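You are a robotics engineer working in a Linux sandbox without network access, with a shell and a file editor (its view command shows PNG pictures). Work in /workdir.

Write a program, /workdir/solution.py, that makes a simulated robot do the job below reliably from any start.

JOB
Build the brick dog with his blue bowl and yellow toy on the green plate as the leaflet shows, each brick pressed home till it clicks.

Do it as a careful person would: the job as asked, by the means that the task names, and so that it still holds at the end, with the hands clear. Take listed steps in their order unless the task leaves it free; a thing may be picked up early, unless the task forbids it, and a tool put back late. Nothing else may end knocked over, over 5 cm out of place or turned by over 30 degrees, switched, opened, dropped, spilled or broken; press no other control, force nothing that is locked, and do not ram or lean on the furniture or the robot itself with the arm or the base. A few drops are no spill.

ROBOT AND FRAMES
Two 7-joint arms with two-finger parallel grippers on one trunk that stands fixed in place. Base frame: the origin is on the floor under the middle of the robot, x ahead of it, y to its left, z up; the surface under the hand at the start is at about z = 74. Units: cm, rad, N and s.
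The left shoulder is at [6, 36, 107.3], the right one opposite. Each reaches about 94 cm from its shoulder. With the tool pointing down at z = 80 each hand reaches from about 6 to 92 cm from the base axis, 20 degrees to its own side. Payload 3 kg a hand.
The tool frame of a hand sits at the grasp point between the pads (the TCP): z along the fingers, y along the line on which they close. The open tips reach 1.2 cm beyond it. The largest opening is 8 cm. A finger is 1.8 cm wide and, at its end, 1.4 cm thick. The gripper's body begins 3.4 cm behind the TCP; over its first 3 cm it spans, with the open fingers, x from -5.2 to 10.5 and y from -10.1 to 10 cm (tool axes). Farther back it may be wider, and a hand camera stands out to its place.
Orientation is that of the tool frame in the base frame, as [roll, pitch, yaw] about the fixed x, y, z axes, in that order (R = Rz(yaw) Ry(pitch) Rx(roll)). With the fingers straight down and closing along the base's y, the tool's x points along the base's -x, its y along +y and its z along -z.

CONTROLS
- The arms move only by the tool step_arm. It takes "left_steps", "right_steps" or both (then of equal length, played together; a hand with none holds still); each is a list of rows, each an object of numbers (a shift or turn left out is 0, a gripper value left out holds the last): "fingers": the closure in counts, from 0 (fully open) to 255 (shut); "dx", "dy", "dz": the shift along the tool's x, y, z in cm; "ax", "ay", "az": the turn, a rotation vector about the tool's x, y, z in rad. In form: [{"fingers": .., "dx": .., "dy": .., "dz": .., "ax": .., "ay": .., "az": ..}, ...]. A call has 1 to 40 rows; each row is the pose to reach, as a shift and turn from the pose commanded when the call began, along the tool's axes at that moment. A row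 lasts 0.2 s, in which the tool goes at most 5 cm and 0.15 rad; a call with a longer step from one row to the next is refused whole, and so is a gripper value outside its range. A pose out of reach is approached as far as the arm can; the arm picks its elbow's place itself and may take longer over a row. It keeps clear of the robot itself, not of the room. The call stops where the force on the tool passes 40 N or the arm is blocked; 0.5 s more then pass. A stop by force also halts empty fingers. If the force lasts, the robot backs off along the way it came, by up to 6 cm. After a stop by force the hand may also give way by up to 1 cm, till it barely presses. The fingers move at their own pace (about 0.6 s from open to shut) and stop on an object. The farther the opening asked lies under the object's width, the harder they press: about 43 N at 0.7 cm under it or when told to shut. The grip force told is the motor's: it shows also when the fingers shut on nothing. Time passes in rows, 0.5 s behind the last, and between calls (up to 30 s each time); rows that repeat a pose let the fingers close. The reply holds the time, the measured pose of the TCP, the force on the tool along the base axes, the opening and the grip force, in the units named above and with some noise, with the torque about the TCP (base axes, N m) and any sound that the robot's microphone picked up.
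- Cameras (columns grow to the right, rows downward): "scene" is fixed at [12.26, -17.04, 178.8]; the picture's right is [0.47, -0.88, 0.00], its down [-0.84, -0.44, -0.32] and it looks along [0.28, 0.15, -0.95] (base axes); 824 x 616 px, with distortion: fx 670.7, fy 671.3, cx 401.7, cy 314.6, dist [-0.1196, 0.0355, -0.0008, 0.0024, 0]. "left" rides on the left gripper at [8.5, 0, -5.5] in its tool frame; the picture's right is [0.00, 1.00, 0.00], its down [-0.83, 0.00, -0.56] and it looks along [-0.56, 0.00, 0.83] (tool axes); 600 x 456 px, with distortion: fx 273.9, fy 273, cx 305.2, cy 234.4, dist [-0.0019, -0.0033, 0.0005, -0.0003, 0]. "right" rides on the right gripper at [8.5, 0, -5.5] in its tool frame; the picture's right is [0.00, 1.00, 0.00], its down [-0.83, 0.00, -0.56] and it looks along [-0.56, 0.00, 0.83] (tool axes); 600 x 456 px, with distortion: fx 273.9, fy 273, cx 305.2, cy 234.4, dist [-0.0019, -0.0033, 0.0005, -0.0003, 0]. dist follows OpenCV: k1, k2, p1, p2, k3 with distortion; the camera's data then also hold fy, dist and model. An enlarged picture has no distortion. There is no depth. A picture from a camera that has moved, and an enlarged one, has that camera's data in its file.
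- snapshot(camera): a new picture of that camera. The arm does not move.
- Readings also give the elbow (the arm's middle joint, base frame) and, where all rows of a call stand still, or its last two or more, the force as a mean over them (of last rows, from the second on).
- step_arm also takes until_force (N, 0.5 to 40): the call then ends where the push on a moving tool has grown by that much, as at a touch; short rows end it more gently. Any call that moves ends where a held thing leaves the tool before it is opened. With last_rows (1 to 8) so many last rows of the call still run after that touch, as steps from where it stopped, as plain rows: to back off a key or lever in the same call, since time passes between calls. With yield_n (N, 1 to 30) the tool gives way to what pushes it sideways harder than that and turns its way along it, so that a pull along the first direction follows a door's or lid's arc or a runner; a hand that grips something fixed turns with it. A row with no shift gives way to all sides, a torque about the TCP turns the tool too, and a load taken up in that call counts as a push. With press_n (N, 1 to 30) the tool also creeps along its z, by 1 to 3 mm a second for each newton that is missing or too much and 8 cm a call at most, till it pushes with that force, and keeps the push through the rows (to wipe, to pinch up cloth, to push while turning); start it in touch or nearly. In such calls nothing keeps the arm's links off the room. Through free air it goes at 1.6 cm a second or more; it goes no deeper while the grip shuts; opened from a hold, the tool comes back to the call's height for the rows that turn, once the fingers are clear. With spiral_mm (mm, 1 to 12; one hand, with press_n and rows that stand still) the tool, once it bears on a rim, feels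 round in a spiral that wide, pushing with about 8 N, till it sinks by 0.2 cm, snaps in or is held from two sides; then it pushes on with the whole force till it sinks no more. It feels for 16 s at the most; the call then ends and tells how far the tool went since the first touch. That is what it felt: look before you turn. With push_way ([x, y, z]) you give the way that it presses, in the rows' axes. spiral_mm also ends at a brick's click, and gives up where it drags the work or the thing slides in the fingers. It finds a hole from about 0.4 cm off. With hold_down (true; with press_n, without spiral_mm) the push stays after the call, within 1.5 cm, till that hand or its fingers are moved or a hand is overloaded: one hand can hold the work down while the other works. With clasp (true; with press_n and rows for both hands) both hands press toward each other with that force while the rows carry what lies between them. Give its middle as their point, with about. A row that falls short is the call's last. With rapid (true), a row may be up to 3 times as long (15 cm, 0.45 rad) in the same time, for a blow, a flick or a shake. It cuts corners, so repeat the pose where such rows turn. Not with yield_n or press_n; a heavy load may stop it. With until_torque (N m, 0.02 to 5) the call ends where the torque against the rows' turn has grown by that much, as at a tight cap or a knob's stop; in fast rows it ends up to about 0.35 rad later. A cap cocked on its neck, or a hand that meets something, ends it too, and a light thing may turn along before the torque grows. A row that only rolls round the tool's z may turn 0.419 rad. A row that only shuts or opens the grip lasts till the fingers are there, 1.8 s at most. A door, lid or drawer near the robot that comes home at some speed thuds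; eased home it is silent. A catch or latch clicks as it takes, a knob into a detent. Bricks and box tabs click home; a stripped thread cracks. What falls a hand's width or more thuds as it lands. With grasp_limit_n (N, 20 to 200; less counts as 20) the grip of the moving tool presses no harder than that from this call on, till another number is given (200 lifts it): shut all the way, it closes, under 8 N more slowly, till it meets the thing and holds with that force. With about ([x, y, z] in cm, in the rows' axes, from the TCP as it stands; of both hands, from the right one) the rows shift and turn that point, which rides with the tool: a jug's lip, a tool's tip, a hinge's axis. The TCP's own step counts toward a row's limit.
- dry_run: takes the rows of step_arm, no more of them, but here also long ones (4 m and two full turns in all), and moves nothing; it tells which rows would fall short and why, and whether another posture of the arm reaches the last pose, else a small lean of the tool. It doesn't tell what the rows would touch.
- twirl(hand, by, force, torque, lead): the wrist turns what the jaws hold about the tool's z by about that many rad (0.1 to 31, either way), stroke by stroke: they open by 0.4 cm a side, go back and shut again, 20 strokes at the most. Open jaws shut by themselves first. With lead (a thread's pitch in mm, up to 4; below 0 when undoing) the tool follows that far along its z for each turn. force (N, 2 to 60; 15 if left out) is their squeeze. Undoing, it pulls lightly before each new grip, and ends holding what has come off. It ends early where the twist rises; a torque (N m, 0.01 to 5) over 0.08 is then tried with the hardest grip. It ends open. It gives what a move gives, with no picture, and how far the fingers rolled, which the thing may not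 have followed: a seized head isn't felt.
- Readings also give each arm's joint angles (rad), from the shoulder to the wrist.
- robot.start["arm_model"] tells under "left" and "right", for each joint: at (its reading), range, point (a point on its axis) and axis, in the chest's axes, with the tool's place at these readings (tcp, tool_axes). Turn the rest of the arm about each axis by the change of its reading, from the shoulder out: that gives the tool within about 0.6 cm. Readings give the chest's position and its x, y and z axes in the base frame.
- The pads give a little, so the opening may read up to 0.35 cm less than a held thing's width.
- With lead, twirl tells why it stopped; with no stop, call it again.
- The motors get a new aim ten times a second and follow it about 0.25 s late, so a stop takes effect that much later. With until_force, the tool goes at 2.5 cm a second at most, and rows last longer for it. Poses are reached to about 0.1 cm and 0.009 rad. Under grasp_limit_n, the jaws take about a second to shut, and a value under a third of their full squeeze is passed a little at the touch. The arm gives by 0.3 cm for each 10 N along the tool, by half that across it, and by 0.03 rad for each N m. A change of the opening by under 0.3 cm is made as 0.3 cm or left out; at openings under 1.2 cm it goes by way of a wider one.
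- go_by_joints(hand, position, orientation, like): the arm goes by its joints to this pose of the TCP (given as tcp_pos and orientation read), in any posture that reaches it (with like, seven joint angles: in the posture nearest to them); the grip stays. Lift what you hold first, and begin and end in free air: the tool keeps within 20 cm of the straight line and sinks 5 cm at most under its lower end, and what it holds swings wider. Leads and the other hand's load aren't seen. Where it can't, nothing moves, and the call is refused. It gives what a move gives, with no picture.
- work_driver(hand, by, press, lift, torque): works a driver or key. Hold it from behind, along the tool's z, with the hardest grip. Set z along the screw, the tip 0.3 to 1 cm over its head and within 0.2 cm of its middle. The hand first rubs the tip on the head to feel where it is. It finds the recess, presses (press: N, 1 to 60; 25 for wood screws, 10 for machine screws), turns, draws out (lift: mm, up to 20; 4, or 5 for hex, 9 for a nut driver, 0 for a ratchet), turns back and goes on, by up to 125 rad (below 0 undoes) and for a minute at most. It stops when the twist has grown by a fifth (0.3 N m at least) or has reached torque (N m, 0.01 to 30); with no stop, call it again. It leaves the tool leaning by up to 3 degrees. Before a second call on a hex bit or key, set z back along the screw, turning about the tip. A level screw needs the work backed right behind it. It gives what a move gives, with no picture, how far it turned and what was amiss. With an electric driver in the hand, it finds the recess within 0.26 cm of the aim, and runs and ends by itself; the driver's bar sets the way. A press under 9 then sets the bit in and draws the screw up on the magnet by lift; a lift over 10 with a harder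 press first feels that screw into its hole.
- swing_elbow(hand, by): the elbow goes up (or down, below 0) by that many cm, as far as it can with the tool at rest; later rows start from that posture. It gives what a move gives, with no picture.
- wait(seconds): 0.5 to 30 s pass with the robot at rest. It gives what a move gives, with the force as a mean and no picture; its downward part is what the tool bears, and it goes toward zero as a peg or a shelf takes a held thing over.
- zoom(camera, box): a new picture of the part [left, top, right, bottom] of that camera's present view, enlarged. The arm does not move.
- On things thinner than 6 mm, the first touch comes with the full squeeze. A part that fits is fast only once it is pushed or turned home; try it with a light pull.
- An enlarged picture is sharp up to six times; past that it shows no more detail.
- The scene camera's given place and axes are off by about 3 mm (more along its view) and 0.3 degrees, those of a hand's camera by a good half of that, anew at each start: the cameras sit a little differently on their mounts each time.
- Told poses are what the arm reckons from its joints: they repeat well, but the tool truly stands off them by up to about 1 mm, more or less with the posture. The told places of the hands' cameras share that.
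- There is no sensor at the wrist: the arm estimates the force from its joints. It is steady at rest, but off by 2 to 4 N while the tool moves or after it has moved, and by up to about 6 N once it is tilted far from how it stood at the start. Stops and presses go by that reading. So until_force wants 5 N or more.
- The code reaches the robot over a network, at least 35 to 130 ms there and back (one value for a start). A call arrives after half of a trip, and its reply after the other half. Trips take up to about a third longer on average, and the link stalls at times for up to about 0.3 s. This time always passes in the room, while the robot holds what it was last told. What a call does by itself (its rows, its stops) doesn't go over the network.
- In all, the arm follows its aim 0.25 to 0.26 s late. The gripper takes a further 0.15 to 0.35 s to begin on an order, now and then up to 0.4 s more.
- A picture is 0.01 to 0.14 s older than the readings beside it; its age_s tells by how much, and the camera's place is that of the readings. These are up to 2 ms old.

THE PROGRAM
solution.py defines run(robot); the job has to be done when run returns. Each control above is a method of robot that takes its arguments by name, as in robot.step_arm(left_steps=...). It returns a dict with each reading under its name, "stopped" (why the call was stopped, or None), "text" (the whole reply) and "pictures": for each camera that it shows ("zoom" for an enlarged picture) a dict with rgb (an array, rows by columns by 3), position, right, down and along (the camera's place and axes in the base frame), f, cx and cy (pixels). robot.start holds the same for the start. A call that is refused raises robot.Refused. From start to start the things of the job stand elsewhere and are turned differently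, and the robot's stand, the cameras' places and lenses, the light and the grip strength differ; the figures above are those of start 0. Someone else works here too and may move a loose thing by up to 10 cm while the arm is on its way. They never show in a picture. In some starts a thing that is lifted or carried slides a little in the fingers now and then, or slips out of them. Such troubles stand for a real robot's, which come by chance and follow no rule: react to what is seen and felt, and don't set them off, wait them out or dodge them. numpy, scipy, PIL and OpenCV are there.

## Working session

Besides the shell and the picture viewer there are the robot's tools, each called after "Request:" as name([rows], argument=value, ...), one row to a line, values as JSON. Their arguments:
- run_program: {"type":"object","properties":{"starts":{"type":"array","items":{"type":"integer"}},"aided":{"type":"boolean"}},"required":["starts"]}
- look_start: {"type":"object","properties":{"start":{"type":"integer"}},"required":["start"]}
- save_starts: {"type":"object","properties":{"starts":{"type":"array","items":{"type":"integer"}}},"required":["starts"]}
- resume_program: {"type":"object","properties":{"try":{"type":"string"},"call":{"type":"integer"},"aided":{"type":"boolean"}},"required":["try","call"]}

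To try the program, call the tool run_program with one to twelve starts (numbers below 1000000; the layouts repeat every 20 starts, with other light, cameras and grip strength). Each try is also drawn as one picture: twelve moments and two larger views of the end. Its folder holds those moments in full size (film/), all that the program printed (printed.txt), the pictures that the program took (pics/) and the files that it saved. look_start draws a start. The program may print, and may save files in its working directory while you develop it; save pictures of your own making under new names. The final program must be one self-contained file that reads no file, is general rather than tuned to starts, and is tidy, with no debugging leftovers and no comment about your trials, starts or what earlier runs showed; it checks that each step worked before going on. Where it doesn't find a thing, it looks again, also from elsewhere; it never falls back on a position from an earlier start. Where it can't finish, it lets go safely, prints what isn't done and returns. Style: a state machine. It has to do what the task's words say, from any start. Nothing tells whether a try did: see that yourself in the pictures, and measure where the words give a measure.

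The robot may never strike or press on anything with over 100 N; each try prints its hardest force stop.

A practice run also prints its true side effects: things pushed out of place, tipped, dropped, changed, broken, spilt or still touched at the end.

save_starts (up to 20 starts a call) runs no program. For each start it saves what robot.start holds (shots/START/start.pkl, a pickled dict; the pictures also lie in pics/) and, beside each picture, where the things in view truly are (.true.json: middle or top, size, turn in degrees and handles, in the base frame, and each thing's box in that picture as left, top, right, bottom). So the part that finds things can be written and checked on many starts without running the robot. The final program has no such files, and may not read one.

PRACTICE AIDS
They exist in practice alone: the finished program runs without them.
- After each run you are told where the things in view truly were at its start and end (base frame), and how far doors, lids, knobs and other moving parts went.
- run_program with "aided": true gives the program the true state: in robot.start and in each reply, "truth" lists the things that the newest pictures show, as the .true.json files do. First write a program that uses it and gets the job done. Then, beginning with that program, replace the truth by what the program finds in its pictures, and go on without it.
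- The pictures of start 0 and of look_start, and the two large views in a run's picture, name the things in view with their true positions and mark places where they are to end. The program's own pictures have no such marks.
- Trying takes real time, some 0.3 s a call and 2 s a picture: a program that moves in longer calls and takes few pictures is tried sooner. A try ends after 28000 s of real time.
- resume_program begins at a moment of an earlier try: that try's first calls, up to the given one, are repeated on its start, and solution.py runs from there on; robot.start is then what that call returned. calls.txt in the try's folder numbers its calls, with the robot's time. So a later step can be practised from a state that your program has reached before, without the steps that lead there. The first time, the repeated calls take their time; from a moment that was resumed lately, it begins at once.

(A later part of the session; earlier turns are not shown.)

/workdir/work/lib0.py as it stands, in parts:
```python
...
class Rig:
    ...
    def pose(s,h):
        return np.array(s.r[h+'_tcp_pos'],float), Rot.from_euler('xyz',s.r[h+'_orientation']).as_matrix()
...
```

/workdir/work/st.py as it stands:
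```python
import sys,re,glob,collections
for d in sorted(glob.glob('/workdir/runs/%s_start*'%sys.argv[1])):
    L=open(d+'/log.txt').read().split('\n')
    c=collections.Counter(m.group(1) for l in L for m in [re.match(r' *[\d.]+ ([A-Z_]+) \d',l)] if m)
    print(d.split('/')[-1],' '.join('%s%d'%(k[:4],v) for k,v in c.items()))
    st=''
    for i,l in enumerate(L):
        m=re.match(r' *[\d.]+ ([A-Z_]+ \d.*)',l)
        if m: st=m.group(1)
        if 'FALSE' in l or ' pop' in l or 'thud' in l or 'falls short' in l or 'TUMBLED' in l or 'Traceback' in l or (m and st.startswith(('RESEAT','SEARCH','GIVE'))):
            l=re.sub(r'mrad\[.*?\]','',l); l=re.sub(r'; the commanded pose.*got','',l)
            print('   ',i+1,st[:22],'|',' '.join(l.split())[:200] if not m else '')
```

Request:
run_program(starts=[5,6,8,9,10,11,13,14,15,16,18,19])

```text
start 5: the program ran to its end; ended at 586 s after 551 calls; force stops 0; side effects: none; picture: runs/016_start5/film.png
truly, at the start (base frame, cm): green base plate middle [49.5, -8.8, 74.5], turned -108.0 degrees; white two-by-two brick middle [55.6, -23.6, 75.2], turned 151.0 degrees; white two-by-two brick middle [67.9, -8.8, 75.2], turned -125.0 degrees; blue two-by-two brick middle [40.7, -24.5, 75.2], turned -126.0 degrees; yellow two-by-two brick middle [70.2, 21.5, 75.2], turned 41.0 degrees; brown two-by-eight building plate middle [58.3, -48.1, 74.5], turned -16.0 degrees; orange two-by-two building plate middle [35.8, 7.7, 74.5], turned -45.0 degrees; brown two-by-four brick middle [66.3, -26.7, 75.2], turned 163.0 degrees; white two-by-two brick middle [74.7, -36.1, 75.2], turned 114.0 degrees; brown two-by-two brick middle [46.7, 23.8, 75.2], turned 0.0 degrees; black two-by-two building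 plate middle [52.1, 6.2, 74.5], turned -151.0 degrees; red two-by-two building plate middle [52.9, -32.1, 74.5], turned -126.0 degrees; brown one-by-two brick middle [54.6, 22.5, 75.2], turned 95.0 degrees; beige two-by-three brick middle [53.5, 15.9, 75.2], turned 132.0 degrees; white one-by-two building plate middle [60.9, -7.8, 74.5], turned 112.0 degrees; black one-by-two building plate middle [62.9, 13.7, 74.5], turned 176.0 degrees
truly, at the end (base frame, cm): green base plate middle [49.7, -9.0, 74.5], turned -107.0 degrees; white two-by-two brick middle [47.8, -15.1, 75.8], turned 163.0 degrees; white two-by-two brick middle [50.7, -5.9, 75.8], turned -107.0 degrees; blue two-by-two brick middle [49.1, -0.4, 75.8], turned -107.0 degrees; yellow two-by-two brick middle [55.2, -2.3, 75.8], turned 73.0 degrees; brown two-by-eight building plate middle [49.3, -10.5, 77.1], turned 73.0 degrees; orange two-by-two building plate middle [49.1, -0.4, 77.1], turned -17.0 degrees; brown two-by-four brick middle [48.3, -13.6, 78.4], turned -107.0 degrees; white two-by-two brick middle [49.7, -9.0, 78.4], turned 163.0 degrees; brown two-by-two brick middle [50.7, -5.9, 82.9], turned -17.0 degrees; black two-by-two building plate middle [48.8, -12.0, 79.7], turned -107.0 degrees; red two-by-two building plate middle [50.7, -5.9, 79.7], turned -107.0 degrees; brown one-by-two brick middle [47.6, -15.9, 80.3], turned -17.0 degrees; beige two-by-three brick middle [50.9, -5.2, 80.9], turned 73.0 degrees; white one-by-two building plate middle [47.6, -15.9, 81.6], turned -17.0 degrees; black one-by-two building plate middle [51.4, -3.7, 82.2], turned 163.0 degrees
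The dog, his bowl and his toy are built.

start 6: the program ran to its end; ended at 564 s after 513 calls; force stops 0; side effects: none; picture: runs/016_start6/film.png
truly, at the start (base frame, cm): green base plate middle [47.2, -16.0, 74.5], turned 162.0 degrees; white two-by-two brick middle [38.3, -44.8, 75.2], turned -4.0 degrees; white two-by-two brick middle [33.0, -19.6, 75.2], turned -100.0 degrees; blue two-by-two brick middle [46.5, -28.0, 75.2], turned 108.0 degrees; yellow two-by-two brick middle [63.6, -2.6, 75.2], turned 132.0 degrees; brown two-by-eight building plate middle [52.3, -34.9, 74.5], turned -162.0 degrees; orange two-by-two building plate middle [40.6, 30.6, 74.5], turned -64.0 degrees; brown two-by-four brick middle [33.5, -37.8, 75.2], turned -42.0 degrees; white two-by-two brick middle [39.9, -2.6, 75.2], turned 112.0 degrees; brown two-by-two brick middle [49.3, -3.5, 75.2], turned -161.0 degrees; black two-by-two building plate middle [39.9, 7.9, 74.5], turned -112.0 degrees; red two-by-two building plate middle [53.6, -49.5, 74.5], turned 21.0 degrees; brown one-by-two brick middle [44.3, 17.0, 75.2], turned -157.0 degrees; beige two-by-three brick middle [50.1, 3.4, 75.2], turned -18.0 degrees; white one-by-two building plate middle [55.0, -4.6, 74.5], turned 8.0 degrees; black one-by-two building plate middle [48.2, 10.4, 74.5], turned 96.0 degrees
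truly, at the end (base frame, cm): green base plate middle [45.6, 35.0, 74.5], turned -43.0 degrees; white two-by-two brick middle [48.0, 32.8, 75.8], turned 47.0 degrees; white two-by-two brick middle [50.3, 30.6, 75.8], turned -43.0 degrees; blue two-by-two brick middle [57.4, 37.2, 75.2], turned 135.0 degrees; yellow two-by-two brick middle [49.3, 27.2, 75.8], turned 47.0 degrees; brown two-by-eight building plate middle [52.3, -34.9, 74.5], turned -162.0 degrees; orange two-by-two building plate middle [40.3, 30.1, 74.5], turned -61.0 degrees; brown two-by-four brick middle [33.5, -37.8, 75.2], turned -42.0 degrees; white two-by-two brick middle [41.0, 39.4, 75.8], turned -133.0 degrees; brown two-by-two brick middle [49.3, -3.5, 75.2], turned -161.0 degrees; black two-by-two building plate middle [39.9, 7.9, 74.5], turned -112.0 degrees; red two-by-two building plate middle [53.6, -49.5, 74.5], turned 21.0 degrees; brown one-by-two brick middle [44.3, 17.0, 75.2], turned -157.0 degrees; beige two-by-three brick middle [50.1, 3.4, 75.2], turned -18.0 degrees; white one-by-two building plate middle [55.0, -4.6, 74.5], turned 8.0 degrees; black one-by-two building plate middle [48.2, 10.4, 74.5], turned 96.0 degrees
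The part has left the fingers.
Not done, since too many tries. Still to go on: blue 2x2 brick, orange 2x2 plate, brown 2x8 plate, brown 2x4 brick, white 2x2 brick, brown 2x2 brick, black 2x2 plate, red 2x2 plate, brown 1x2 brick, beige 2x3 brick, white 1x2 plate, black 1x2 plate, brown 2x2 brick, black 1x2 brick.

start 8: the program ran to its end; ended at 598 s after 537 calls; force stops 0; side effects: none; picture: runs/016_start8/film.png
truly, at the start (base frame, cm): green base plate middle [42.0, -13.4, 74.5], turned -92.0 degrees; white two-by-two brick middle [44.8, -37.4, 75.2], turned -160.0 degrees; white two-by-two brick middle [59.6, -38.6, 75.2], turned 132.0 degrees; blue two-by-two brick middle [32.3, -55.9, 75.2], turned 26.0 degrees; yellow two-by-two brick middle [52.3, -5.8, 75.2], turned -98.0 degrees; brown two-by-eight building plate middle [56.2, -22.1, 74.5], turned 114.0 degrees; orange two-by-two building plate middle [51.6, 11.2, 74.5], turned 62.0 degrees; brown two-by-four brick middle [30.6, -20.2, 75.2], turned 48.0 degrees; white two-by-two brick middle [33.8, -32.7, 75.2], turned 15.0 degrees; brown two-by-two brick middle [34.5, 1.9, 75.2], turned -164.0 degrees; black two-by-two building plate middle [34.5, 30.0, 74.5], turned -118.0 degrees; red two-by-two building plate middle [52.2, -49.6, 74.5], turned -32.0 degrees; brown one-by-two brick middle [54.5, 3.7, 75.2], turned 171.0 degrees; beige two-by-three brick middle [38.5, 14.2, 75.2], turned 82.0 degrees; white one-by-two building plate middle [46.2, -47.5, 74.5], turned 176.0 degrees; black one-by-two building plate middle [30.9, 14.3, 74.5], turned -38.0 degrees
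truly, at the end (base frame, cm): green base plate middle [41.8, -13.2, 74.5], turned -92.0 degrees; white two-by-two brick middle [41.7, -16.4, 75.8], turned 178.0 degrees; blue two-by-two brick middle [44.7, -21.4, 75.8], turned -2.0 degrees; yellow two-by-two brick middle [38.3, -21.1, 75.8], turned -92.0 degrees; brown two-by-eight building plate middle [41.9, -11.6, 77.1], turned -92.0 degrees; orange two-by-two building plate middle [44.7, -21.3, 77.1], turned -2.0 degrees; brown two-by-four brick middle [42.0, -8.4, 78.4], turned 88.0 degrees; white two-by-two brick middle [41.8, -13.2, 78.4], turned -2.0 degrees; brown two-by-two brick middle [41.7, -16.4, 78.4], turned 178.0 degrees; black two-by-two building plate middle [41.9, -10.0, 79.7], turned 178.0 degrees; red two-by-two building plate middle [41.7, -16.4, 79.7], turned 88.0 degrees; brown one-by-two brick middle [42.1, -6.0, 80.3], turned 178.0 degrees; beige two-by-three brick middle [41.6, -17.2, 80.9], turned 88.0 degrees; white one-by-two building plate middle [42.1, -6.0, 81.6], turned 177.0 degrees; black one-by-two building plate middle [41.6, -18.8, 82.2], turned -2.0 degrees; brown two-by-two brick middle [41.7, -16.4, 82.9], turned -2.0 degrees
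The dog, his bowl and his toy are built.

start 9: the program ran to its end; ended at 521 s after 474 calls; force stops 0; side effects: none; picture: runs/016_start9/film.png
truly, at the start (base frame, cm): green base plate middle [55.4, -3.1, 74.5], turned -98.0 degrees; white two-by-two brick middle [65.4, -20.3, 75.2], turned 106.0 degrees; white two-by-two brick middle [61.3, -29.9, 75.2], turned 133.0 degrees; blue two-by-two brick middle [37.0, -28.5, 75.2], turned -82.0 degrees; yellow two-by-two brick middle [42.2, -0.4, 75.2], turned -59.0 degrees; brown two-by-eight building plate middle [59.2, -41.4, 74.5], turned -178.0 degrees; orange two-by-two building plate middle [48.7, 13.8, 74.5], turned -9.0 degrees; brown two-by-four brick middle [57.4, -21.5, 75.2], turned -152.0 degrees; white two-by-two brick middle [43.2, -28.4, 75.2], turned -17.0 degrees; brown two-by-two brick middle [68.5, -7.3, 75.2], turned 27.0 degrees; black two-by-two building plate middle [45.9, 33.5, 74.5], turned -135.0 degrees; red two-by-two building plate middle [48.9, -46.9, 74.5], turned -63.0 degrees; brown one-by-two brick middle [65.9, 8.9, 75.2], turned -141.0 degrees; beige two-by-three brick middle [55.7, 14.6, 75.2], turned 97.0 degrees; white one-by-two building plate middle [48.6, -36.5, 74.5], turned 113.0 degrees; black one-by-two building plate middle [54.7, 25.3, 74.5], turned -103.0 degrees
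truly, at the end (base frame, cm): green base plate middle [55.3, -3.1, 74.5], turned -99.0 degrees; white two-by-two brick middle [54.3, -9.4, 75.8], turned 171.0 degrees; white two-by-two brick middle [55.8, 0.1, 75.8], turned 171.0 degrees; blue two-by-two brick middle [53.4, 5.3, 75.8], turned -9.0 degrees; yellow two-by-two brick middle [59.8, 4.3, 75.8], turned -100.0 degrees; brown two-by-eight building plate middle [55.1, -4.7, 77.1], turned -99.0 degrees; orange two-by-two building plate middle [53.4, 5.3, 77.1], turned -9.0 degrees; brown two-by-four brick middle [54.5, -7.8, 78.4], turned -99.0 degrees; white two-by-two brick middle [55.3, -3.1, 78.4], turned -9.0 degrees; brown two-by-two brick middle [55.8, 0.1, 82.9], turned 81.0 degrees; black two-by-two building plate middle [54.8, -6.2, 79.7], turned 171.0 degrees; red two-by-two building plate middle [55.8, 0.1, 79.7], turned -9.0 degrees; brown one-by-two brick middle [54.2, -10.2, 80.3], turned 171.0 degrees; beige two-by-three brick middle [56.0, 0.9, 80.9], turned 81.0 degrees; white one-by-two building plate middle [54.2, -10.2, 81.6], turned 171.0 degrees; black one-by-two building plate middle [56.2, 2.5, 82.2], turned 171.0 degrees
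The part has left the fingers.
The dog, his bowl and his toy are built.

start 10: the program ran to its end; ended at 477 s after 457 calls; force stops 0; side effects: none; picture: runs/016_start10/film.png
truly, at the start (base frame, cm): green base plate middle [62.7, -17.0, 74.5], turned 87.0 degrees; white two-by-two brick middle [43.6, -23.9, 75.2], turned -50.0 degrees; white two-by-two brick middle [54.7, 5.9, 75.2], turned 123.0 degrees; blue two-by-two brick middle [36.8, -6.8, 75.2], turned 53.0 degrees; yellow two-by-two brick middle [35.3, -0.6, 75.2], turned 53.0 degrees; brown two-by-eight building plate middle [50.6, -28.7, 74.5], turned 92.0 degrees; orange two-by-two building plate middle [40.8, 48.1, 74.5], turned 48.0 degrees; brown two-by-four brick middle [46.8, 5.8, 75.2], turned -149.0 degrees; white two-by-two brick middle [46.6, -12.1, 75.2], turned 92.0 degrees; brown two-by-two brick middle [54.4, 33.4, 75.2], turned -146.0 degrees; black two-by-two building plate middle [44.9, 14.7, 74.5], turned 46.0 degrees; red two-by-two building plate middle [29.8, -9.9, 74.5], turned -16.0 degrees; brown one-by-two brick middle [61.3, 11.1, 75.2], turned 149.0 degrees; beige two-by-three brick middle [37.6, 18.0, 75.2], turned -2.0 degrees; white one-by-two building plate middle [41.3, -18.1, 74.5], turned 96.0 degrees; black one-by-two building plate middle [60.2, 22.7, 74.5], turned -72.0 degrees
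truly, at the end (base frame, cm): green base plate middle [62.6, -17.0, 74.5], turned 87.0 degrees; white two-by-two brick middle [62.8, -13.8, 75.8], turned -93.0 degrees; white two-by-two brick middle [62.6, -17.0, 78.4], turned 87.0 degrees; blue two-by-two brick middle [59.8, -8.9, 75.8], turned 87.0 degrees; yellow two-by-two brick middle [66.2, -9.2, 75.8], turned -3.0 degrees; brown two-by-eight building plate middle [62.6, -18.6, 77.1], turned 87.0 degrees; orange two-by-two building plate middle [59.8, -8.9, 77.1], turned -3.0 degrees; brown two-by-four brick middle [62.4, -21.8, 78.4], turned -93.0 degrees; white two-by-two brick middle [62.3, -23.4, 75.8], turned 87.0 degrees; brown two-by-two brick middle [62.8, -13.8, 78.4], turned -3.0 degrees; black two-by-two building plate middle [62.5, -20.2, 79.7], turned -3.0 degrees; red two-by-two building plate middle [29.8, -9.9, 74.5], turned -16.0 degrees; brown one-by-two brick middle [61.3, 11.1, 75.2], turned 149.0 degrees; beige two-by-three brick middle [37.6, 18.0, 75.2], turned -2.0 degrees; white one-by-two building plate middle [41.3, -18.1, 74.5], turned 96.0 degrees; black one-by-two building plate middle [60.2, 22.7, 74.5], turned -72.0 degrees
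Not done, since no red 2x2 plate is to be had. Still to go on: red 2x2 plate, brown 1x2 brick, beige 2x3 brick, white 1x2 plate, black 1x2 plate, brown 2x2 brick, black 1x2 brick.

start 11: the program ran to its end; ended at 806 s after 707 calls; force stops 1, the hardest at 40 N; side effects: none; picture: runs/016_start11/film.png
truly, at the start (base frame, cm): green base plate middle [41.9, -31.3, 74.5], turned -175.0 degrees; white two-by-two brick middle [51.0, -1.4, 75.2], turned -18.0 degrees; white two-by-two brick middle [27.8, -33.1, 75.2], turned -45.0 degrees; blue two-by-two brick middle [57.7, -33.1, 75.2], turned -35.0 degrees; yellow two-by-two brick middle [28.9, -0.4, 75.2], turned -51.0 degrees; brown two-by-eight building plate middle [41.8, -47.7, 74.5], turned 169.0 degrees; orange two-by-two building plate middle [35.7, 30.3, 74.5], turned -38.0 degrees; brown two-by-four brick middle [47.7, -18.0, 75.2], turned 162.0 degrees; white two-by-two brick middle [40.6, -3.3, 75.2], turned -120.0 degrees; brown two-by-two brick middle [58.4, -0.7, 75.2], turned -92.0 degrees; black two-by-two building plate middle [31.6, 6.1, 74.5], turned -171.0 degrees; red two-by-two building plate middle [54.8, -46.7, 74.5], turned -169.0 degrees; brown one-by-two brick middle [36.5, 16.7, 75.2], turned 96.0 degrees; beige two-by-three brick middle [46.3, 14.9, 75.2], turned -52.0 degrees; white one-by-two building plate middle [37.1, -19.5, 74.5], turned 169.0 degrees; black one-by-two building plate middle [41.0, 2.7, 74.5], turned 141.0 degrees
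truly, at the end (base frame, cm): green base plate middle [41.8, -31.3, 74.5], turned -174.0 degrees; white two-by-two brick middle [45.0, -31.0, 75.8], turned -84.0 degrees; white two-by-two brick middle [41.8, -31.3, 78.4], turned -84.0 degrees; yellow two-by-two brick middle [50.1, -33.7, 75.8], turned -85.0 degrees; brown two-by-eight building plate middle [40.2, -31.4, 77.1], turned -174.0 degrees; brown two-by-four brick middle [37.1, -31.7, 78.4], turned -174.0 degrees; white two-by-two brick middle [35.5, -31.9, 75.8], turned -174.0 degrees; brown two-by-two brick middle [45.1, -30.9, 78.5], turned -84.0 degrees; black two-by-two building plate middle [38.7, -31.6, 79.6], turned 96.0 degrees; red two-by-two building plate middle [45.2, -30.9, 79.8], turned -84.0 degrees; brown one-by-two brick middle [34.7, -32.0, 80.3], turned 96.0 degrees; beige two-by-three brick middle [46.2, -30.8, 81.0], turned -174.0 degrees; white one-by-two building plate middle [34.7, -32.0, 81.6], turned 96.0 degrees; black one-by-two building plate middle [56.4, -36.5, 74.5], turned 90.0 degrees; brown two-by-two brick middle [49.5, 27.1, 75.2], turned 156.0 degrees; black one-by-two brick middle [52.5, -7.8, 75.2], turned 151.0 degrees
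The part has left the fingers.
The part has left the fingers.
The part has left the fingers.
Not done, since too many tries. Still to go on: black 1x2 plate, brown 2x2 brick, black 1x2 brick.

start 13: the program ran to its end; ended at 699 s after 607 calls; force stops 0; side effects: none; picture: runs/016_start13/film.png
truly, at the start (base frame, cm): green base plate middle [46.2, -14.8, 74.5], turned -166.0 degrees; white two-by-two brick middle [65.2, -25.4, 75.2], turned -6.0 degrees; white two-by-two brick middle [37.7, -54.1, 75.2], turned -149.0 degrees; blue two-by-two brick middle [33.1, -37.8, 75.2], turned 173.0 degrees; yellow two-by-two brick middle [69.8, 4.0, 75.2], turned -70.0 degrees; brown two-by-eight building plate middle [54.3, -52.0, 74.5], turned -173.0 degrees; orange two-by-two building plate middle [44.2, -33.7, 74.5], turned -177.0 degrees; brown two-by-four brick middle [46.0, -43.7, 75.2], turned -46.0 degrees; white two-by-two brick middle [33.4, -26.8, 75.2], turned -59.0 degrees; brown two-by-two brick middle [61.1, 14.1, 75.2], turned -127.0 degrees; black two-by-two building plate middle [61.0, 1.0, 74.5], turned -3.0 degrees; red two-by-two building plate middle [35.4, -45.3, 74.5], turned 67.0 degrees; brown one-by-two brick middle [41.0, -1.5, 75.2], turned 43.0 degrees; beige two-by-three brick middle [49.2, 23.6, 75.2], turned 68.0 degrees; white one-by-two building plate middle [65.1, -34.8, 74.5], turned -176.0 degrees; black one-by-two building plate middle [39.7, 16.3, 74.5], turned 12.0 degrees
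truly, at the end (base frame, cm): green base plate middle [46.4, -14.7, 74.5], turned -165.0 degrees; white two-by-two brick middle [43.3, -15.5, 75.8], turned 15.0 degrees; white two-by-two brick middle [46.4, -14.7, 78.4], turned -75.0 degrees; blue two-by-two brick middle [39.5, -19.9, 75.8], turned 105.0 degrees; yellow two-by-two brick middle [37.8, -13.7, 75.8], turned -165.0 degrees; brown two-by-eight building plate middle [47.9, -14.2, 77.1], turned -165.0 degrees; orange two-by-two building plate middle [39.5, -19.9, 77.1], turned -75.0 degrees; brown two-by-four brick middle [51.0, -13.4, 78.4], turned 15.0 degrees; white two-by-two brick middle [52.6, -13.0, 75.8], turned -75.0 degrees; brown two-by-two brick middle [43.3, -15.5, 82.9], turned -74.0 degrees; black two-by-two building plate middle [49.5, -13.8, 79.7], turned 16.0 degrees; red two-by-two building plate middle [43.3, -15.5, 79.7], turned 105.0 degrees; brown one-by-two brick middle [53.3, -12.7, 80.3], turned -74.0 degrees; beige two-by-three brick middle [42.5, -15.7, 80.9], turned 15.0 degrees; white one-by-two building plate middle [53.3, -12.7, 81.6], turned 106.0 degrees; black one-by-two building plate middle [41.0, -16.1, 82.2], turned 105.0 degrees
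The dog, his bowl and his toy are built.

start 14: the program ran to its end; ended at 489 s after 457 calls; force stops 0; side effects: none; picture: runs/016_start14/film.png
truly, at the start (base frame, cm): green base plate middle [49.3, -30.4, 74.5], turned -174.0 degrees; white two-by-two brick middle [60.6, -59.3, 75.2], turned 99.0 degrees; white two-by-two brick middle [35.4, -36.8, 75.2], turned -2.0 degrees; blue two-by-two brick middle [55.0, -67.0, 75.2], turned -174.0 degrees; yellow two-by-two brick middle [33.2, -15.7, 75.2], turned 99.0 degrees; brown two-by-eight building plate middle [61.3, -46.2, 74.5], turned -141.0 degrees; orange two-by-two building plate middle [49.7, -7.8, 74.5], turned 53.0 degrees; brown two-by-four brick middle [32.0, -26.8, 75.2], turned 43.0 degrees; white two-by-two brick middle [28.1, -52.4, 75.2], turned 62.0 degrees; brown two-by-two brick middle [59.7, -7.4, 75.2], turned 79.0 degrees; black two-by-two building plate middle [35.6, 21.3, 74.5], turned 68.0 degrees; red two-by-two building plate middle [45.9, -42.4, 74.5], turned 93.0 degrees; brown one-by-two brick middle [28.9, -2.9, 75.2], turned -84.0 degrees; beige two-by-three brick middle [38.4, -9.4, 75.2], turned 52.0 degrees; white one-by-two building plate middle [49.6, -16.9, 74.5], turned 15.0 degrees; black one-by-two building plate middle [48.9, 24.6, 74.5], turned 105.0 degrees
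truly, at the end (base frame, cm): green base plate middle [49.1, -30.2, 74.5], turned -173.0 degrees; white two-by-two brick middle [45.9, -30.6, 75.8], turned 97.0 degrees; white two-by-two brick middle [55.5, -29.4, 75.8], turned 7.0 degrees; blue two-by-two brick middle [41.5, -34.3, 75.8], turned 97.0 degrees; yellow two-by-two brick middle [40.8, -27.9, 75.8], turned -173.0 degrees; brown two-by-eight building plate middle [50.7, -30.0, 77.1], turned -173.0 degrees; orange two-by-two building plate middle [41.5, -34.3, 77.1], turned 7.0 degrees; brown two-by-four brick middle [53.9, -29.6, 78.4], turned 7.0 degrees; white two-by-two brick middle [49.1, -30.2, 78.4], turned 97.0 degrees; brown two-by-two brick middle [45.9, -30.6, 78.4], turned 97.0 degrees; black two-by-two building plate middle [52.3, -29.8, 79.7], turned 7.0 degrees; red two-by-two building plate middle [45.9, -30.6, 79.6], turned 7.0 degrees; brown one-by-two brick middle [56.3, -29.3, 80.3], turned -83.0 degrees; beige two-by-three brick middle [45.1, -30.7, 80.9], turned 7.0 degrees; white one-by-two building plate middle [56.3, -29.3, 81.6], turned 97.0 degrees; black one-by-two building plate middle [43.5, -30.9, 82.2], turned -83.0 degrees
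The dog, his bowl and his toy are built.

start 15: the program ran to its end; ended at 509 s after 463 calls; force stops 0; side effects: none; picture: runs/016_start15/film.png
truly, at the start (base frame, cm): green base plate middle [40.3, -17.5, 74.5], turned -100.0 degrees; white two-by-two brick middle [47.7, -31.6, 75.2], turned 71.0 degrees; white two-by-two brick middle [37.0, -39.2, 75.2], turned -60.0 degrees; blue two-by-two brick middle [33.1, -31.5, 75.2], turned 9.0 degrees; yellow two-by-two brick middle [65.1, 8.0, 75.2], turned 49.0 degrees; brown two-by-eight building plate middle [60.2, -43.2, 74.5], turned 73.0 degrees; orange two-by-two building plate middle [29.9, 26.7, 74.5], turned -114.0 degrees; brown two-by-four brick middle [28.7, -53.8, 75.2], turned 23.0 degrees; white two-by-two brick middle [51.0, -14.6, 75.2], turned -18.0 degrees; brown two-by-two brick middle [44.6, 10.5, 75.2], turned 4.0 degrees; black two-by-two building plate middle [29.3, 17.6, 74.5], turned -159.0 degrees; red two-by-two building plate middle [37.6, -60.0, 74.5], turned -24.0 degrees; brown one-by-two brick middle [36.1, -2.7, 75.2], turned 76.0 degrees; beige two-by-three brick middle [44.6, 1.0, 75.2], turned 32.0 degrees; white one-by-two building plate middle [43.5, -38.2, 74.5], turned -81.0 degrees; black one-by-two building plate middle [54.5, 17.2, 74.5], turned 99.0 degrees
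truly, at the end (base frame, cm): green base plate middle [40.1, -18.1, 74.5], turned -99.0 degrees; white two-by-two brick middle [40.6, -15.0, 75.8], turned 81.0 degrees; white two-by-two brick middle [40.1, -18.1, 78.4], turned -9.0 degrees; blue two-by-two brick middle [38.2, -9.7, 75.8], turned 80.0 degrees; yellow two-by-two brick middle [44.5, -10.7, 75.8], turned 81.0 degrees; brown two-by-eight building plate middle [39.8, -19.7, 77.1], turned 81.0 degrees; orange two-by-two building plate middle [38.2, -9.7, 77.1], turned -99.0 degrees; brown two-by-four brick middle [39.3, -22.8, 78.4], turned 81.0 degrees; white two-by-two brick middle [39.0, -24.4, 75.8], turned -99.0 degrees; brown two-by-two brick middle [40.6, -14.9, 78.4], turned -9.0 degrees; black two-by-two building plate middle [39.6, -21.3, 79.7], turned 171.0 degrees; red two-by-two building plate middle [40.6, -14.9, 79.7], turned 81.0 degrees; brown one-by-two brick middle [38.9, -25.2, 80.3], turned -9.0 degrees; beige two-by-three brick middle [40.8, -14.2, 80.9], turned 81.0 degrees; white one-by-two building plate middle [38.9, -25.2, 81.6], turned -9.0 degrees; black one-by-two building plate middle [41.0, -12.6, 82.2], turned -9.0 degrees
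The part has left the fingers.
The dog, his bowl and his toy are built.

start 16: the program ran to its end; ended at 509 s after 467 calls; force stops 0; side effects: none; picture: runs/016_start16/film.png
truly, at the start (base frame, cm): green base plate middle [49.5, -18.6, 74.5], turned -25.0 degrees; white two-by-two brick middle [71.7, -33.6, 75.2], turned 149.0 degrees; white two-by-two brick middle [76.1, -41.1, 75.2], turned -148.0 degrees; blue two-by-two brick middle [54.5, -32.3, 75.2], turned -153.0 degrees; yellow two-by-two brick middle [68.0, -11.8, 75.2], turned 3.0 degrees; brown two-by-eight building plate middle [73.0, -21.0, 74.5], turned -148.0 degrees; orange two-by-two building plate middle [49.1, -0.5, 74.5], turned 150.0 degrees; brown two-by-four brick middle [44.4, -37.3, 75.2], turned 166.0 degrees; white two-by-two brick middle [47.3, -49.9, 75.2], turned 76.0 degrees; brown two-by-two brick middle [47.2, 30.7, 75.2], turned 85.0 degrees; black two-by-two building plate middle [53.2, 6.4, 74.5], turned -16.0 degrees; red two-by-two building plate middle [63.7, -41.2, 74.5], turned 11.0 degrees; brown one-by-two brick middle [55.7, 11.2, 75.2], turned -13.0 degrees; beige two-by-three brick middle [58.7, -2.9, 75.2], turned -1.0 degrees; white one-by-two building plate middle [72.3, -4.3, 74.5], turned 33.0 degrees; black one-by-two building plate middle [70.0, 15.1, 74.5], turned 28.0 degrees
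truly, at the end (base frame, cm): green base plate middle [49.4, -18.5, 74.5], turned -25.0 degrees; white two-by-two brick middle [43.6, -15.8, 75.8], turned -115.0 degrees; white two-by-two brick middle [49.4, -18.5, 78.4], turned -115.0 degrees; blue two-by-two brick middle [58.0, -19.0, 75.8], turned -115.0 degrees; yellow two-by-two brick middle [55.3, -24.8, 75.8], turned 155.0 degrees; brown two-by-eight building plate middle [47.9, -17.8, 77.1], turned 155.0 degrees; orange two-by-two building plate middle [58.0, -19.0, 77.1], turned 155.0 degrees; brown two-by-four brick middle [45.0, -16.5, 78.4], turned -25.0 degrees; white two-by-two brick middle [52.3, -19.9, 75.8], turned 155.0 degrees; brown two-by-two brick middle [52.3, -19.9, 82.9], turned 65.0 degrees; black two-by-two building plate middle [46.5, -17.2, 79.7], turned -115.0 degrees; red two-by-two building plate middle [52.3, -19.9, 79.7], turned 65.0 degrees; brown one-by-two brick middle [42.8, -15.5, 80.3], turned -115.0 degrees; beige two-by-three brick middle [53.0, -20.2, 80.9], turned -25.0 degrees; white one-by-two building plate middle [42.8, -15.5, 81.6], turned 65.0 degrees; black one-by-two building plate middle [54.4, -20.9, 82.2], turned -115.0 degrees
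The dog, his bowl and his toy are built.

start 18: the program ran to its end; ended at 518 s after 474 calls; force stops 0; side effects: none; picture: runs/016_start18/film.png
truly, at the start (base frame, cm): green base plate middle [47.2, -14.8, 74.5], turned 97.0 degrees; white two-by-two brick middle [43.1, -40.3, 75.2], turned 15.0 degrees; white two-by-two brick middle [50.1, 0.1, 75.2], turned -138.0 degrees; blue two-by-two brick middle [52.7, -37.0, 75.2], turned 152.0 degrees; yellow two-by-two brick middle [54.1, 28.6, 75.2], turned 163.0 degrees; brown two-by-eight building plate middle [61.8, -17.9, 74.5], turned 158.0 degrees; orange two-by-two building plate middle [65.0, 21.9, 74.5], turned -83.0 degrees; brown two-by-four brick middle [61.4, -5.8, 75.2], turned -21.0 degrees; white two-by-two brick middle [33.2, -18.7, 75.2], turned 67.0 degrees; brown two-by-two brick middle [46.3, 36.8, 75.2], turned 92.0 degrees; black two-by-two building plate middle [56.1, 0.3, 74.5], turned -104.0 degrees; red two-by-two building plate middle [43.4, -33.3, 74.5], turned 159.0 degrees; brown one-by-two brick middle [65.8, 6.1, 75.2], turned -88.0 degrees; beige two-by-three brick middle [42.8, 6.1, 75.2], turned 14.0 degrees; white one-by-two building plate middle [36.3, -42.8, 74.5], turned 138.0 degrees; black one-by-two building plate middle [51.8, 15.5, 74.5], turned -179.0 degrees
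truly, at the end (base frame, cm): green base plate middle [47.5, -14.7, 74.5], turned 97.0 degrees; white two-by-two brick middle [47.5, -14.7, 78.4], turned 7.0 degrees; white two-by-two brick middle [47.1, -11.5, 75.8], turned -83.0 degrees; blue two-by-two brick middle [43.4, -7.1, 75.8], turned -173.0 degrees; yellow two-by-two brick middle [49.8, -6.3, 75.8], turned -173.0 degrees; brown two-by-eight building plate middle [47.7, -16.2, 77.1], turned -83.0 degrees; orange two-by-two building plate middle [43.4, -7.1, 77.1], turned -173.0 degrees; brown two-by-four brick middle [48.0, -19.4, 78.4], turned -83.0 degrees; white two-by-two brick middle [48.2, -21.0, 75.8], turned 97.0 degrees; brown two-by-two brick middle [47.1, -11.5, 82.9], turned 7.0 degrees; black two-by-two building plate middle [47.9, -17.8, 79.7], turned -83.0 degrees; red two-by-two building plate middle [47.1, -11.5, 79.6], turned -173.0 degrees; brown one-by-two brick middle [48.3, -21.8, 80.3], turned -173.0 degrees; beige two-by-three brick middle [47.0, -10.7, 80.9], turned -83.0 degrees; white one-by-two building plate middle [48.3, -21.8, 81.6], turned -174.0 degrees; black one-by-two building plate middle [46.9, -9.1, 82.2], turned -174.0 degrees
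The dog, his bowl and his toy are built.

start 19: the program ran to its end; ended at 587 s after 510 calls; force stops 0; side effects: none; picture: runs/016_start19/film.png
truly, at the start (base frame, cm): green base plate middle [58.2, -13.0, 74.5], turned -172.0 degrees; white two-by-two brick middle [39.4, -27.8, 75.2], turned 130.0 degrees; white two-by-two brick middle [32.5, -0.3, 75.2], turned 73.0 degrees; blue two-by-two brick middle [33.1, -27.4, 75.2], turned 54.0 degrees; yellow two-by-two brick middle [51.4, 15.2, 75.2], turned -120.0 degrees; brown two-by-eight building plate middle [63.0, -38.5, 74.5], turned -87.0 degrees; orange two-by-two building plate middle [35.7, 22.1, 74.5], turned -63.0 degrees; brown two-by-four brick middle [63.8, -26.4, 75.2], turned 54.0 degrees; white two-by-two brick middle [45.5, -26.6, 75.2], turned -161.0 degrees; brown two-by-two brick middle [62.8, 1.1, 75.2], turned -139.0 degrees; black two-by-two building plate middle [50.7, -2.1, 74.5], turned -43.0 degrees; red two-by-two building plate middle [38.3, -6.9, 74.5], turned -87.0 degrees; brown one-by-two brick middle [40.3, 0.7, 75.2], turned 55.0 degrees; beige two-by-three brick middle [65.0, 27.3, 75.2], turned -110.0 degrees; white one-by-two building plate middle [55.5, -29.9, 74.5], turned -92.0 degrees; black one-by-two building plate middle [33.5, 7.5, 74.5], turned -36.0 degrees
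truly, at the end (base frame, cm): green base plate middle [58.1, -13.2, 74.5], turned -172.0 degrees; white two-by-two brick middle [61.3, -12.7, 75.8], turned -172.0 degrees; white two-by-two brick middle [58.1, -13.2, 78.4], turned 98.0 degrees; blue two-by-two brick middle [65.6, -8.9, 75.8], turned 98.0 degrees; yellow two-by-two brick middle [66.5, -15.3, 75.8], turned 98.0 degrees; brown two-by-eight building plate middle [56.5, -13.4, 77.1], turned 8.0 degrees; orange two-by-two building plate middle [65.6, -8.9, 77.1], turned -82.0 degrees; brown two-by-four brick middle [53.4, -13.9, 78.4], turned -172.0 degrees; white two-by-two brick middle [51.8, -14.1, 75.8], turned 8.0 degrees; brown two-by-two brick middle [61.3, -12.7, 78.4], turned -82.0 degrees; black two-by-two building plate middle [54.9, -13.6, 79.7], turned 8.0 degrees; red two-by-two building plate middle [61.3, -12.8, 79.6], turned -172.0 degrees; brown one-by-two brick middle [51.0, -14.2, 80.3], turned 98.0 degrees; beige two-by-three brick middle [62.1, -12.6, 80.9], turned -172.0 degrees; white one-by-two building plate middle [51.0, -14.2, 81.6], turned 98.0 degrees; black one-by-two building plate middle [63.7, -12.4, 82.2], turned -82.0 degrees
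The dog, his bowl and his toy are built.
```

```bash
cd /workdir
python work/st.py 016 | grep "^016"; cat > work/lg.sh <<'E'
#!/bin/bash
# lg.sh run_start from,to [exclude]
sed -n "$2p" /workdir/runs/$1/log.txt | grep -v "${3:-mount\|found\|pic}" | sed 's/; the commanded pose.*got//; s/stopped in row/stop/; s/(the readings.*//; s/ rows ->//; s/err mm//; s/mrad//' | tr -s ' ' | cut -c1-${4:-135}
E
chmod +x work/lg.sh; grep -n "RESEAT\|FIRM" runs/016_start6/log.txt | grep -v pic | head -8
```

```text
016_start10 SURV5 CHOO20 APPR15 GRAS12 CARR11 ALIG10 PRES10 VERI10 PRIN10 SEAR14 SET_1 GIVE1
016_start11 SURV1 CHOO24 APPR25 GRAS24 CARR23 ALIG20 PRES31 VERI14 PRIN14 SEAR3 SET_7 RESE17 GIVE1
016_start13 SURV1 CHOO35 APPR26 GRAS19 CARR18 ALIG17 PRES25 VERI17 PRIN17 SEAR12 SET_1 RESE8 FINI1
016_start14 SURV1 CHOO19 APPR18 GRAS17 CARR17 ALIG17 PRES18 VERI17 PRIN17 RESE1 SEAR2 FINI1
016_start15 SURV1 CHOO19 APPR18 GRAS18 CARR19 ALIG17 PRES17 VERI17 PRIN17 SEAR1 FINI1
016_start16 SURV1 CHOO20 APPR19 GRAS18 CARR18 ALIG17 PRES17 VERI17 PRIN17 SET_1 FINI1
016_start18 SURV1 CHOO19 APPR19 GRAS17 CARR18 ALIG17 PRES19 RESE2 VERI17 PRIN17 FINI1
016_start19 SURV1 CHOO23 APPR20 GRAS18 CARR17 ALIG17 PRES22 VERI17 PRIN17 SEAR5 RESE5 FINI1
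016_start5 SURV1 CHOO20 APPR19 GRAS19 CARR19 ALIG18 PRES25 RESE8 VERI17 PRIN17 SET_2 FINI1
016_start6 SURV5 CHOO15 APPR13 GRAS12 CARR42 ALIG40 SEAR4 PRES3 VERI3 PRIN3 SET_8 GIVE1
016_start8 SURV1 CHOO25 APPR23 GRAS22 CARR19 ALIG19 PRES21 VERI17 PRIN17 RESE4 SET_1 SEAR1 FINI1
016_start9 SURV1 CHOO19 APPR18 GRAS18 CARR18 ALIG17 PRES19 VERI17 PRIN17 RESE2 SEAR1 FINI1
```

```bash
cd /workdir && n=$(grep -n "VERIFY 2" runs/016_start6/log.txt | cut -d: -f1); work/lg.sh 016_start6 $((n+4)),$((n+90)) "mount\|found\|model" 115 | grep -v "CHOOSE\| pic v.*[^z]$" | head -64
```

```text
 331.6 plan left blue 2x2 brick cost 3.8 ready True cpu 0.0
 331.6 APPROACH 3 blue 2x2 brick
 335.9 l 16 [ 46.56 -27.67 82.85] h-161 [-1. -0.2 0.8] [ 1 -2 -2] F [-0.9, -0.5, -1.7] o 4.79 
 335.9 pic v134_3_APPROACH_z
 335.9 + blue 2x2 brick [46.22 -28.08 73.94 y18.2] 0.90 
 335.9 GRASP 3 blue 2x2 brick
 337.9 l 3 [ 46.22 -28.08 78.85] h-162 [ 0.1 -0.3 -0.7] [-2 -2 -1] F [-1.1, -0.8, 0.4] o 4.79 
 339.9 l 7 [ 46.22 -28.08 75.85] h-162 [-0.1 -0.9 -0.2] [-2 0 -1] F [-0.8, -0.2, -1.0] o 4.79 until
 341.6 l 1 [ 46.2 -28.05 75.86] h-162 [ 0. -0.5 -0.1] [-1 0 0] F [-0.7, -0.2, -1.1] o 3.09 
 343.0 l 4 [ 46.22 -28.08 79.85] h-162 [-0.2 0.1 0.8] [-2 0 -1] F [0.1, 0.1, -1.4] o 3.09 
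 343.0 pic v135_3_GRASP_z
 343.0 load mm[-0.4 0. 0.1] [0 0 0] sup 0.90 in hand [0.04 0. 1.84]
 343.0 CARRY 3 blue 2x2 brick
 347.5 l 18 [53.6 31.8 82.49] h-42 [-1.6 0.7 -0.7] [-5 2 9] F [-0.9, -0.7, -0.7] o 3.09 
 347.5 ALIGN 3 blue 2x2 brick
 347.5 pic v137_3_ALIGN_z
 347.5 load mm[ 0.1 -0. -0.1] [0 0 0] sup 0.89 in hand [ 0.04 -0. 1.84]
 349.4 l 4 [53.74 31.78 79.58] h-42 [0.1 0.1 0.4] [-3 3 -1] F [-0.9, -0.8, -0.7] o 3.09 
 351.0 l 5 [53.74 31.78 77.58] h-42 [-0.1 0.2 -6.1] [-3 3 -1] F [-1.4, -0.9, -0.2] o 3.09 stop 5 (left hand): the f
 352.2 l 3 [53.76 31.79 82.19] h-42 [ 0.2 -0.3 -0.3] [0 0 0] F [-0.1, 0.8, -0.9] o 3.09 
 352.2 CARRY 3 blue 2x2 brick
 353.2 l 2 [53.74 31.78 82.48] h-42 [ 0.1 -0.2 -0.2] [ 6 0 -2] F [-0.5, 0.1, -0.6] o 3.09 
 353.2 ALIGN 3 blue 2x2 brick
 353.2 pic v139_3_ALIGN_z
 353.2 load mm[ 0. 0. -0.] [0 0 0] sup 0.90 in hand [ 0.03 -0. 1.85]
 355.2 l 4 [53.77 31.77 79.59] h-42 [-0.8 0.1 -0.1] [ 3 1 -1] F [-1.0, -0.8, -0.3] o 3.09 
 356.8 l 5 [53.77 31.77 77.59] h-42 [-0.6 0. -6.1] [ 5 1 -1] F [-1.2, 1.4, -0.2] o 3.09 stop 5 (left hand): the for
 358.0 l 3 [53.81 31.73 82.2 ] h-42 [ 0.9 -0.4 0.5] [-4 -2 1] F [-0.7, 0.7, -1.4] o 3.09 
 358.0 CARRY 3 blue 2x2 brick
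 359.0 l 2 [53.77 31.77 82.49] h-42 [ 0.3 0.5 -0.4] [ 1 -1 2] F [-0.6, 1.2, -1.4] o 3.09 
 359.0 ALIGN 3 blue 2x2 brick
 359.0 pic v141_3_ALIGN_z
 359.0 load mm[ 0. -0. -0.] [0 0 0] sup 0.89 in hand [ 0.03 -0. 1.86]
 360.9 l 4 [53.74 31.75 79.62] h-43 [ 0.2 -0.1 -0. ] [-4 1 4] F [-1.2, 0.0, -1.2] o 3.09 
 362.6 l 5 [53.74 31.75 77.62] h-43 [ 0.1 0.5 -6.2] [-4 1 4] F [-0.3, 0.0, 0.0] o 3.09 stop 5 (left hand): the forc
 363.8 l 3 [53.77 31.79 82.24] h-43 [-0.1 -0.5 0.8] [0 0 0] F [-0.9, 0.3, -1.3] o 3.09 
 363.8 CARRY 3 blue 2x2 brick
 364.8 l 2 [53.74 31.75 82.52] h-43 [ 0.2 -0.1 -0. ] [ 4 1 -4] F [-0.8, 0.4, -1.3] o 3.09 
 364.8 ALIGN 3 blue 2x2 brick
 364.8 pic v143_3_ALIGN_z
 364.8 load mm[-0. -0. 0.] [0 0 0] sup 0.90 in hand [ 0.03 -0. 1.86]
 366.7 l 4 [53.72 31.74 79.61] h-42 [-0.5 -0.1 -0.1] [ 1 -8 -3] F [0.3, 0.7, -1.0] o 3.09 
 368.4 l 5 [53.72 31.74 77.61] h-42 [-0.3 0.2 -6.2] [ 1 -6 -3] F [-0.6, 1.1, -0.4] o 3.09 stop 5 (left hand): the f
 369.6 l 3 [53.75 31.73 82.23] h-42 [ 0.2 -0.3 0.8] [0 5 0] F [-0.6, 0.7, -0.9] o 3.09 
 369.6 CARRY 3 blue 2x2 brick
 370.6 l 2 [53.72 31.74 82.51] h-42 [-0. -0.3 -0.3] [ 1 -1 -3] F [-0.5, 0.4, -0.6] o 3.09 
 370.6 ALIGN 3 blue 2x2 brick
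 370.6 pic v145_3_ALIGN_z
 370.6 load mm[ 0. 0. -0.] [0 0 0] sup 0.89 in hand [ 0.03 -0. 1.86]
 370.6 SET_DOWN 3 blue 2x2 brick
 374.4 l 13 [57.23 36.98 80.86] h-135 [ 0.4 -0. -0.1] [ 2 0 -2] F [-1.1, -0.4, -0.9] o 3.09 
 374.4 pic v147_3_SET_DOWN_z
 374.4 load mm[-0.1 -0. 0.1] [0 1 0] sup 0.89 in hand [ 0.04 -0. 1.85]
 375.8 l 2 [57.22 36.97 78.65] h-135 [-0.6 -0.6 -0.2] [2 0 6] F [-1.8, 0.2, -1.3] o 3.09 
 377.8 l 7 [57.22 36.97 75.9 ] h-135 [0. 0.5 0. ] [2 0 4] F [-1.0, -0.9, -1.5] o 3.09 until
```

```bash
cd /workdir && grep -n "^ *[0-9.]* [A-Z_]* [0-9]" runs/016_start6/log.txt | sed -n 2,42p | awk '{printf "%s%s:%s ",$1,substr($3,1,4),$4}'; echo; n=$(grep -n "left the tool" runs/016_start6/log.txt | head -1| cut -d: -f1); work/lg.sh 016_start6 $((n-3)),$((n+42)) "mount\|found\|model\|CHOOSE" 125; grep -n "FALSE" runs/016_start6/log.txt | head -3 | cut -c1-50
```

```text
2:l:12 3:r:12 4:pic:v001_0_SURVEY 5:pic:v002_0_SURVEY 6:l:11 7:r:11 8:pic:v003_0_SURVEY 9:pic:v004_0_SURVEY 10:mode:[47.14 11:mode:[47.14 12:foun:('[47.14 13:pic:v005_0_SURVEY 14:mode:[47.09 15:foun:('[47.09 16:pic:v006_0_SURVEY_z 17:mode:[47.14 18:mode:[47.14 19:foun:('[47.14 20:pic:v007_0_SURVEY 21:+:lump 22:pic:v008_0_SURVEY_z 23:+:white 24:pic:v009_0_SURVEY_z 25:+:black 26:pic:v010_0_SURVEY_z 27:+:orange 28:pic:v011_0_SURVEY_z 29:+:brown 30:+:lump 31:pic:v012_0_SURVEY_z 32:+:beige 33:pic:v013_0_SURVEY_z 34:+:black 35:pic:v014_0_SURVEY_z 36:+:brown 37:+:lump 38:pic:v015_0_SURVEY_z 39:+:black 40:pic:v016_0_SURVEY_z 41:+:white 42:pic:v017_0_SURVEY_z 
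 45.8 pic v034_0_ALIGN_z
 45.8 load mm[0.1 0.1 0.1] [0 1 0] sup 0.91 in hand [-0.07 -0.06 1.94]
 47.5 l 4 [ 40.96 -14.03 79.57] h162 [0.1 0.4 0.2] [-1 -6 -3] F [-0.9, -0.6, -0.6] o 2.07 stop 4 (left hand): the held thing 
 49.1 l 5 [ 40.96 -14.03 77.57] h162 [ 0.4 0.8 -8.4] [-1 -6 -3] F [-1.0, -0.6, -0.5] o 0.0 click stop 5 (left hand): the forc
 49.1 PRINT The part has left the fingers.
 49.1 SEARCH 0 white 2x2 brick
 51.2 l 7 [ 40.97 -14.12 92. ] h162 [-1.4 -0.7 -0.5] [ 0 0 -2] F [-0.5, 0.7, -0.2] o 0.0 
 51.2 pic v035_0_SEARCH
 51.2 plan left white 2x2 brick cost 0.1 ready True cpu 0.1
 51.2 APPROACH 0 white 2x2 brick
 53.5 l 7 [39.92 -2.62 82.85] h-157 [0.7 0.6 0. ] [-5 4 1] F [-1.1, 0.7, -0.3] o 4.79 
 53.5 pic v036_0_APPROACH
 53.5 pic v037_0_APPROACH_z
 53.5 + white 2x2 brick [39.78 -2.62 73.94 y22.4] 0.94 
 53.5 GRASP 0 white 2x2 brick
 55.6 l 3 [39.78 -2.62 78.85] h-158 [ 0.6 0.1 -0.4] [-6 3 5] F [-0.1, -0.4, -0.5] o 4.79 
 57.6 l 7 [39.78 -2.62 75.85] h-158 [-0.2 -0.5 0.4] [-4 3 3] F [-0.6, 0.1, -0.3] o 4.79 until
 59.3 l 1 [39.77 -2.6 75.83] h-158 [-0. -0.2 0. ] [-5 2 3] F [-0.6, 0.1, -0.5] o 3.09 
 60.7 l 4 [39.78 -2.62 79.85] h-158 [ 0.6 0.5 -0.2] [ 0 0 -3] F [0.1, 0.6, -1.0] o 3.09 
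 60.7 pic v038_0_GRASP_z
 60.7 load mm[ 0.1 -0.3 -0.3] [-1 0 1] sup 0.89 in hand [-0.01 -0.03 1.88]
 60.7 CARRY 0 white 2x2 brick
 62.9 l 7 [ 40.91 -13.99 82.41] h162 [ 0. -0.2 0.1] [-1 1 -5] F [-1.1, -0.4, -0.7] o 3.09 
 62.9 pic v039_0_CARRY
 62.9 ALIGN 0 white 2x2 brick
 62.9 pic v040_0_ALIGN_z
 62.9 load mm[ 0.1 -0. -0. ] [-1 0 1] sup 0.91 in hand [-0.02 -0.02 1.84]
 64.8 l 4 [ 40.93 -13.87 79.54] h162 [ 0.3 0.1 -0.1] [-1 1 -3] F [-0.4, -0.2, -1.2] o 3.09 
 66.3 l 5 [ 40.93 -13.87 77.54] h162 [ 0.2 0.1 -10.3] [-1 -1 -3] F [-0.2, -0.2, -0.8] o 3.09 stop 5 (left hand): the force on
 67.5 l 3 [ 40.95 -13.88 82.57] h162 [-0.6 0.5 -0.6] [7 2 9] F [-0.1, 0.2, -1.8] o 3.09 
 67.5 CARRY 0 white 2x2 brick
 69.0 l 4 [ 40.93 -13.87 82.44] h162 [-0.5 0.1 -0.7] [6 1 6] F [0.1, 0.0, -1.9] o 3.09 
 69.0 pic v041_0_CARRY
 69.0 SURVEY 0 white 2x2 brick
 75.1 l 23 [ 42. 50. 110.] h-29 [-0.1 0.2 0.3] [-1 2 -2] F [-1.1, 0.3, -2.1] o 3.09 
 76.7 r 5 [ 42. -50. 110.] h29 [0.6 0.3 0.3] [ 2 4 -1] F [-0.3, -0.2, -2.1] o 7.99 
95:  47.5     l 4 rows -> [ 40.96 -14.03  79.57] h
96:  49.1     l 5 rows -> [ 40.96 -14.03  77.57] h
128:  66.3     l 5 rows -> [ 40.93 -13.87  77.54] 
```

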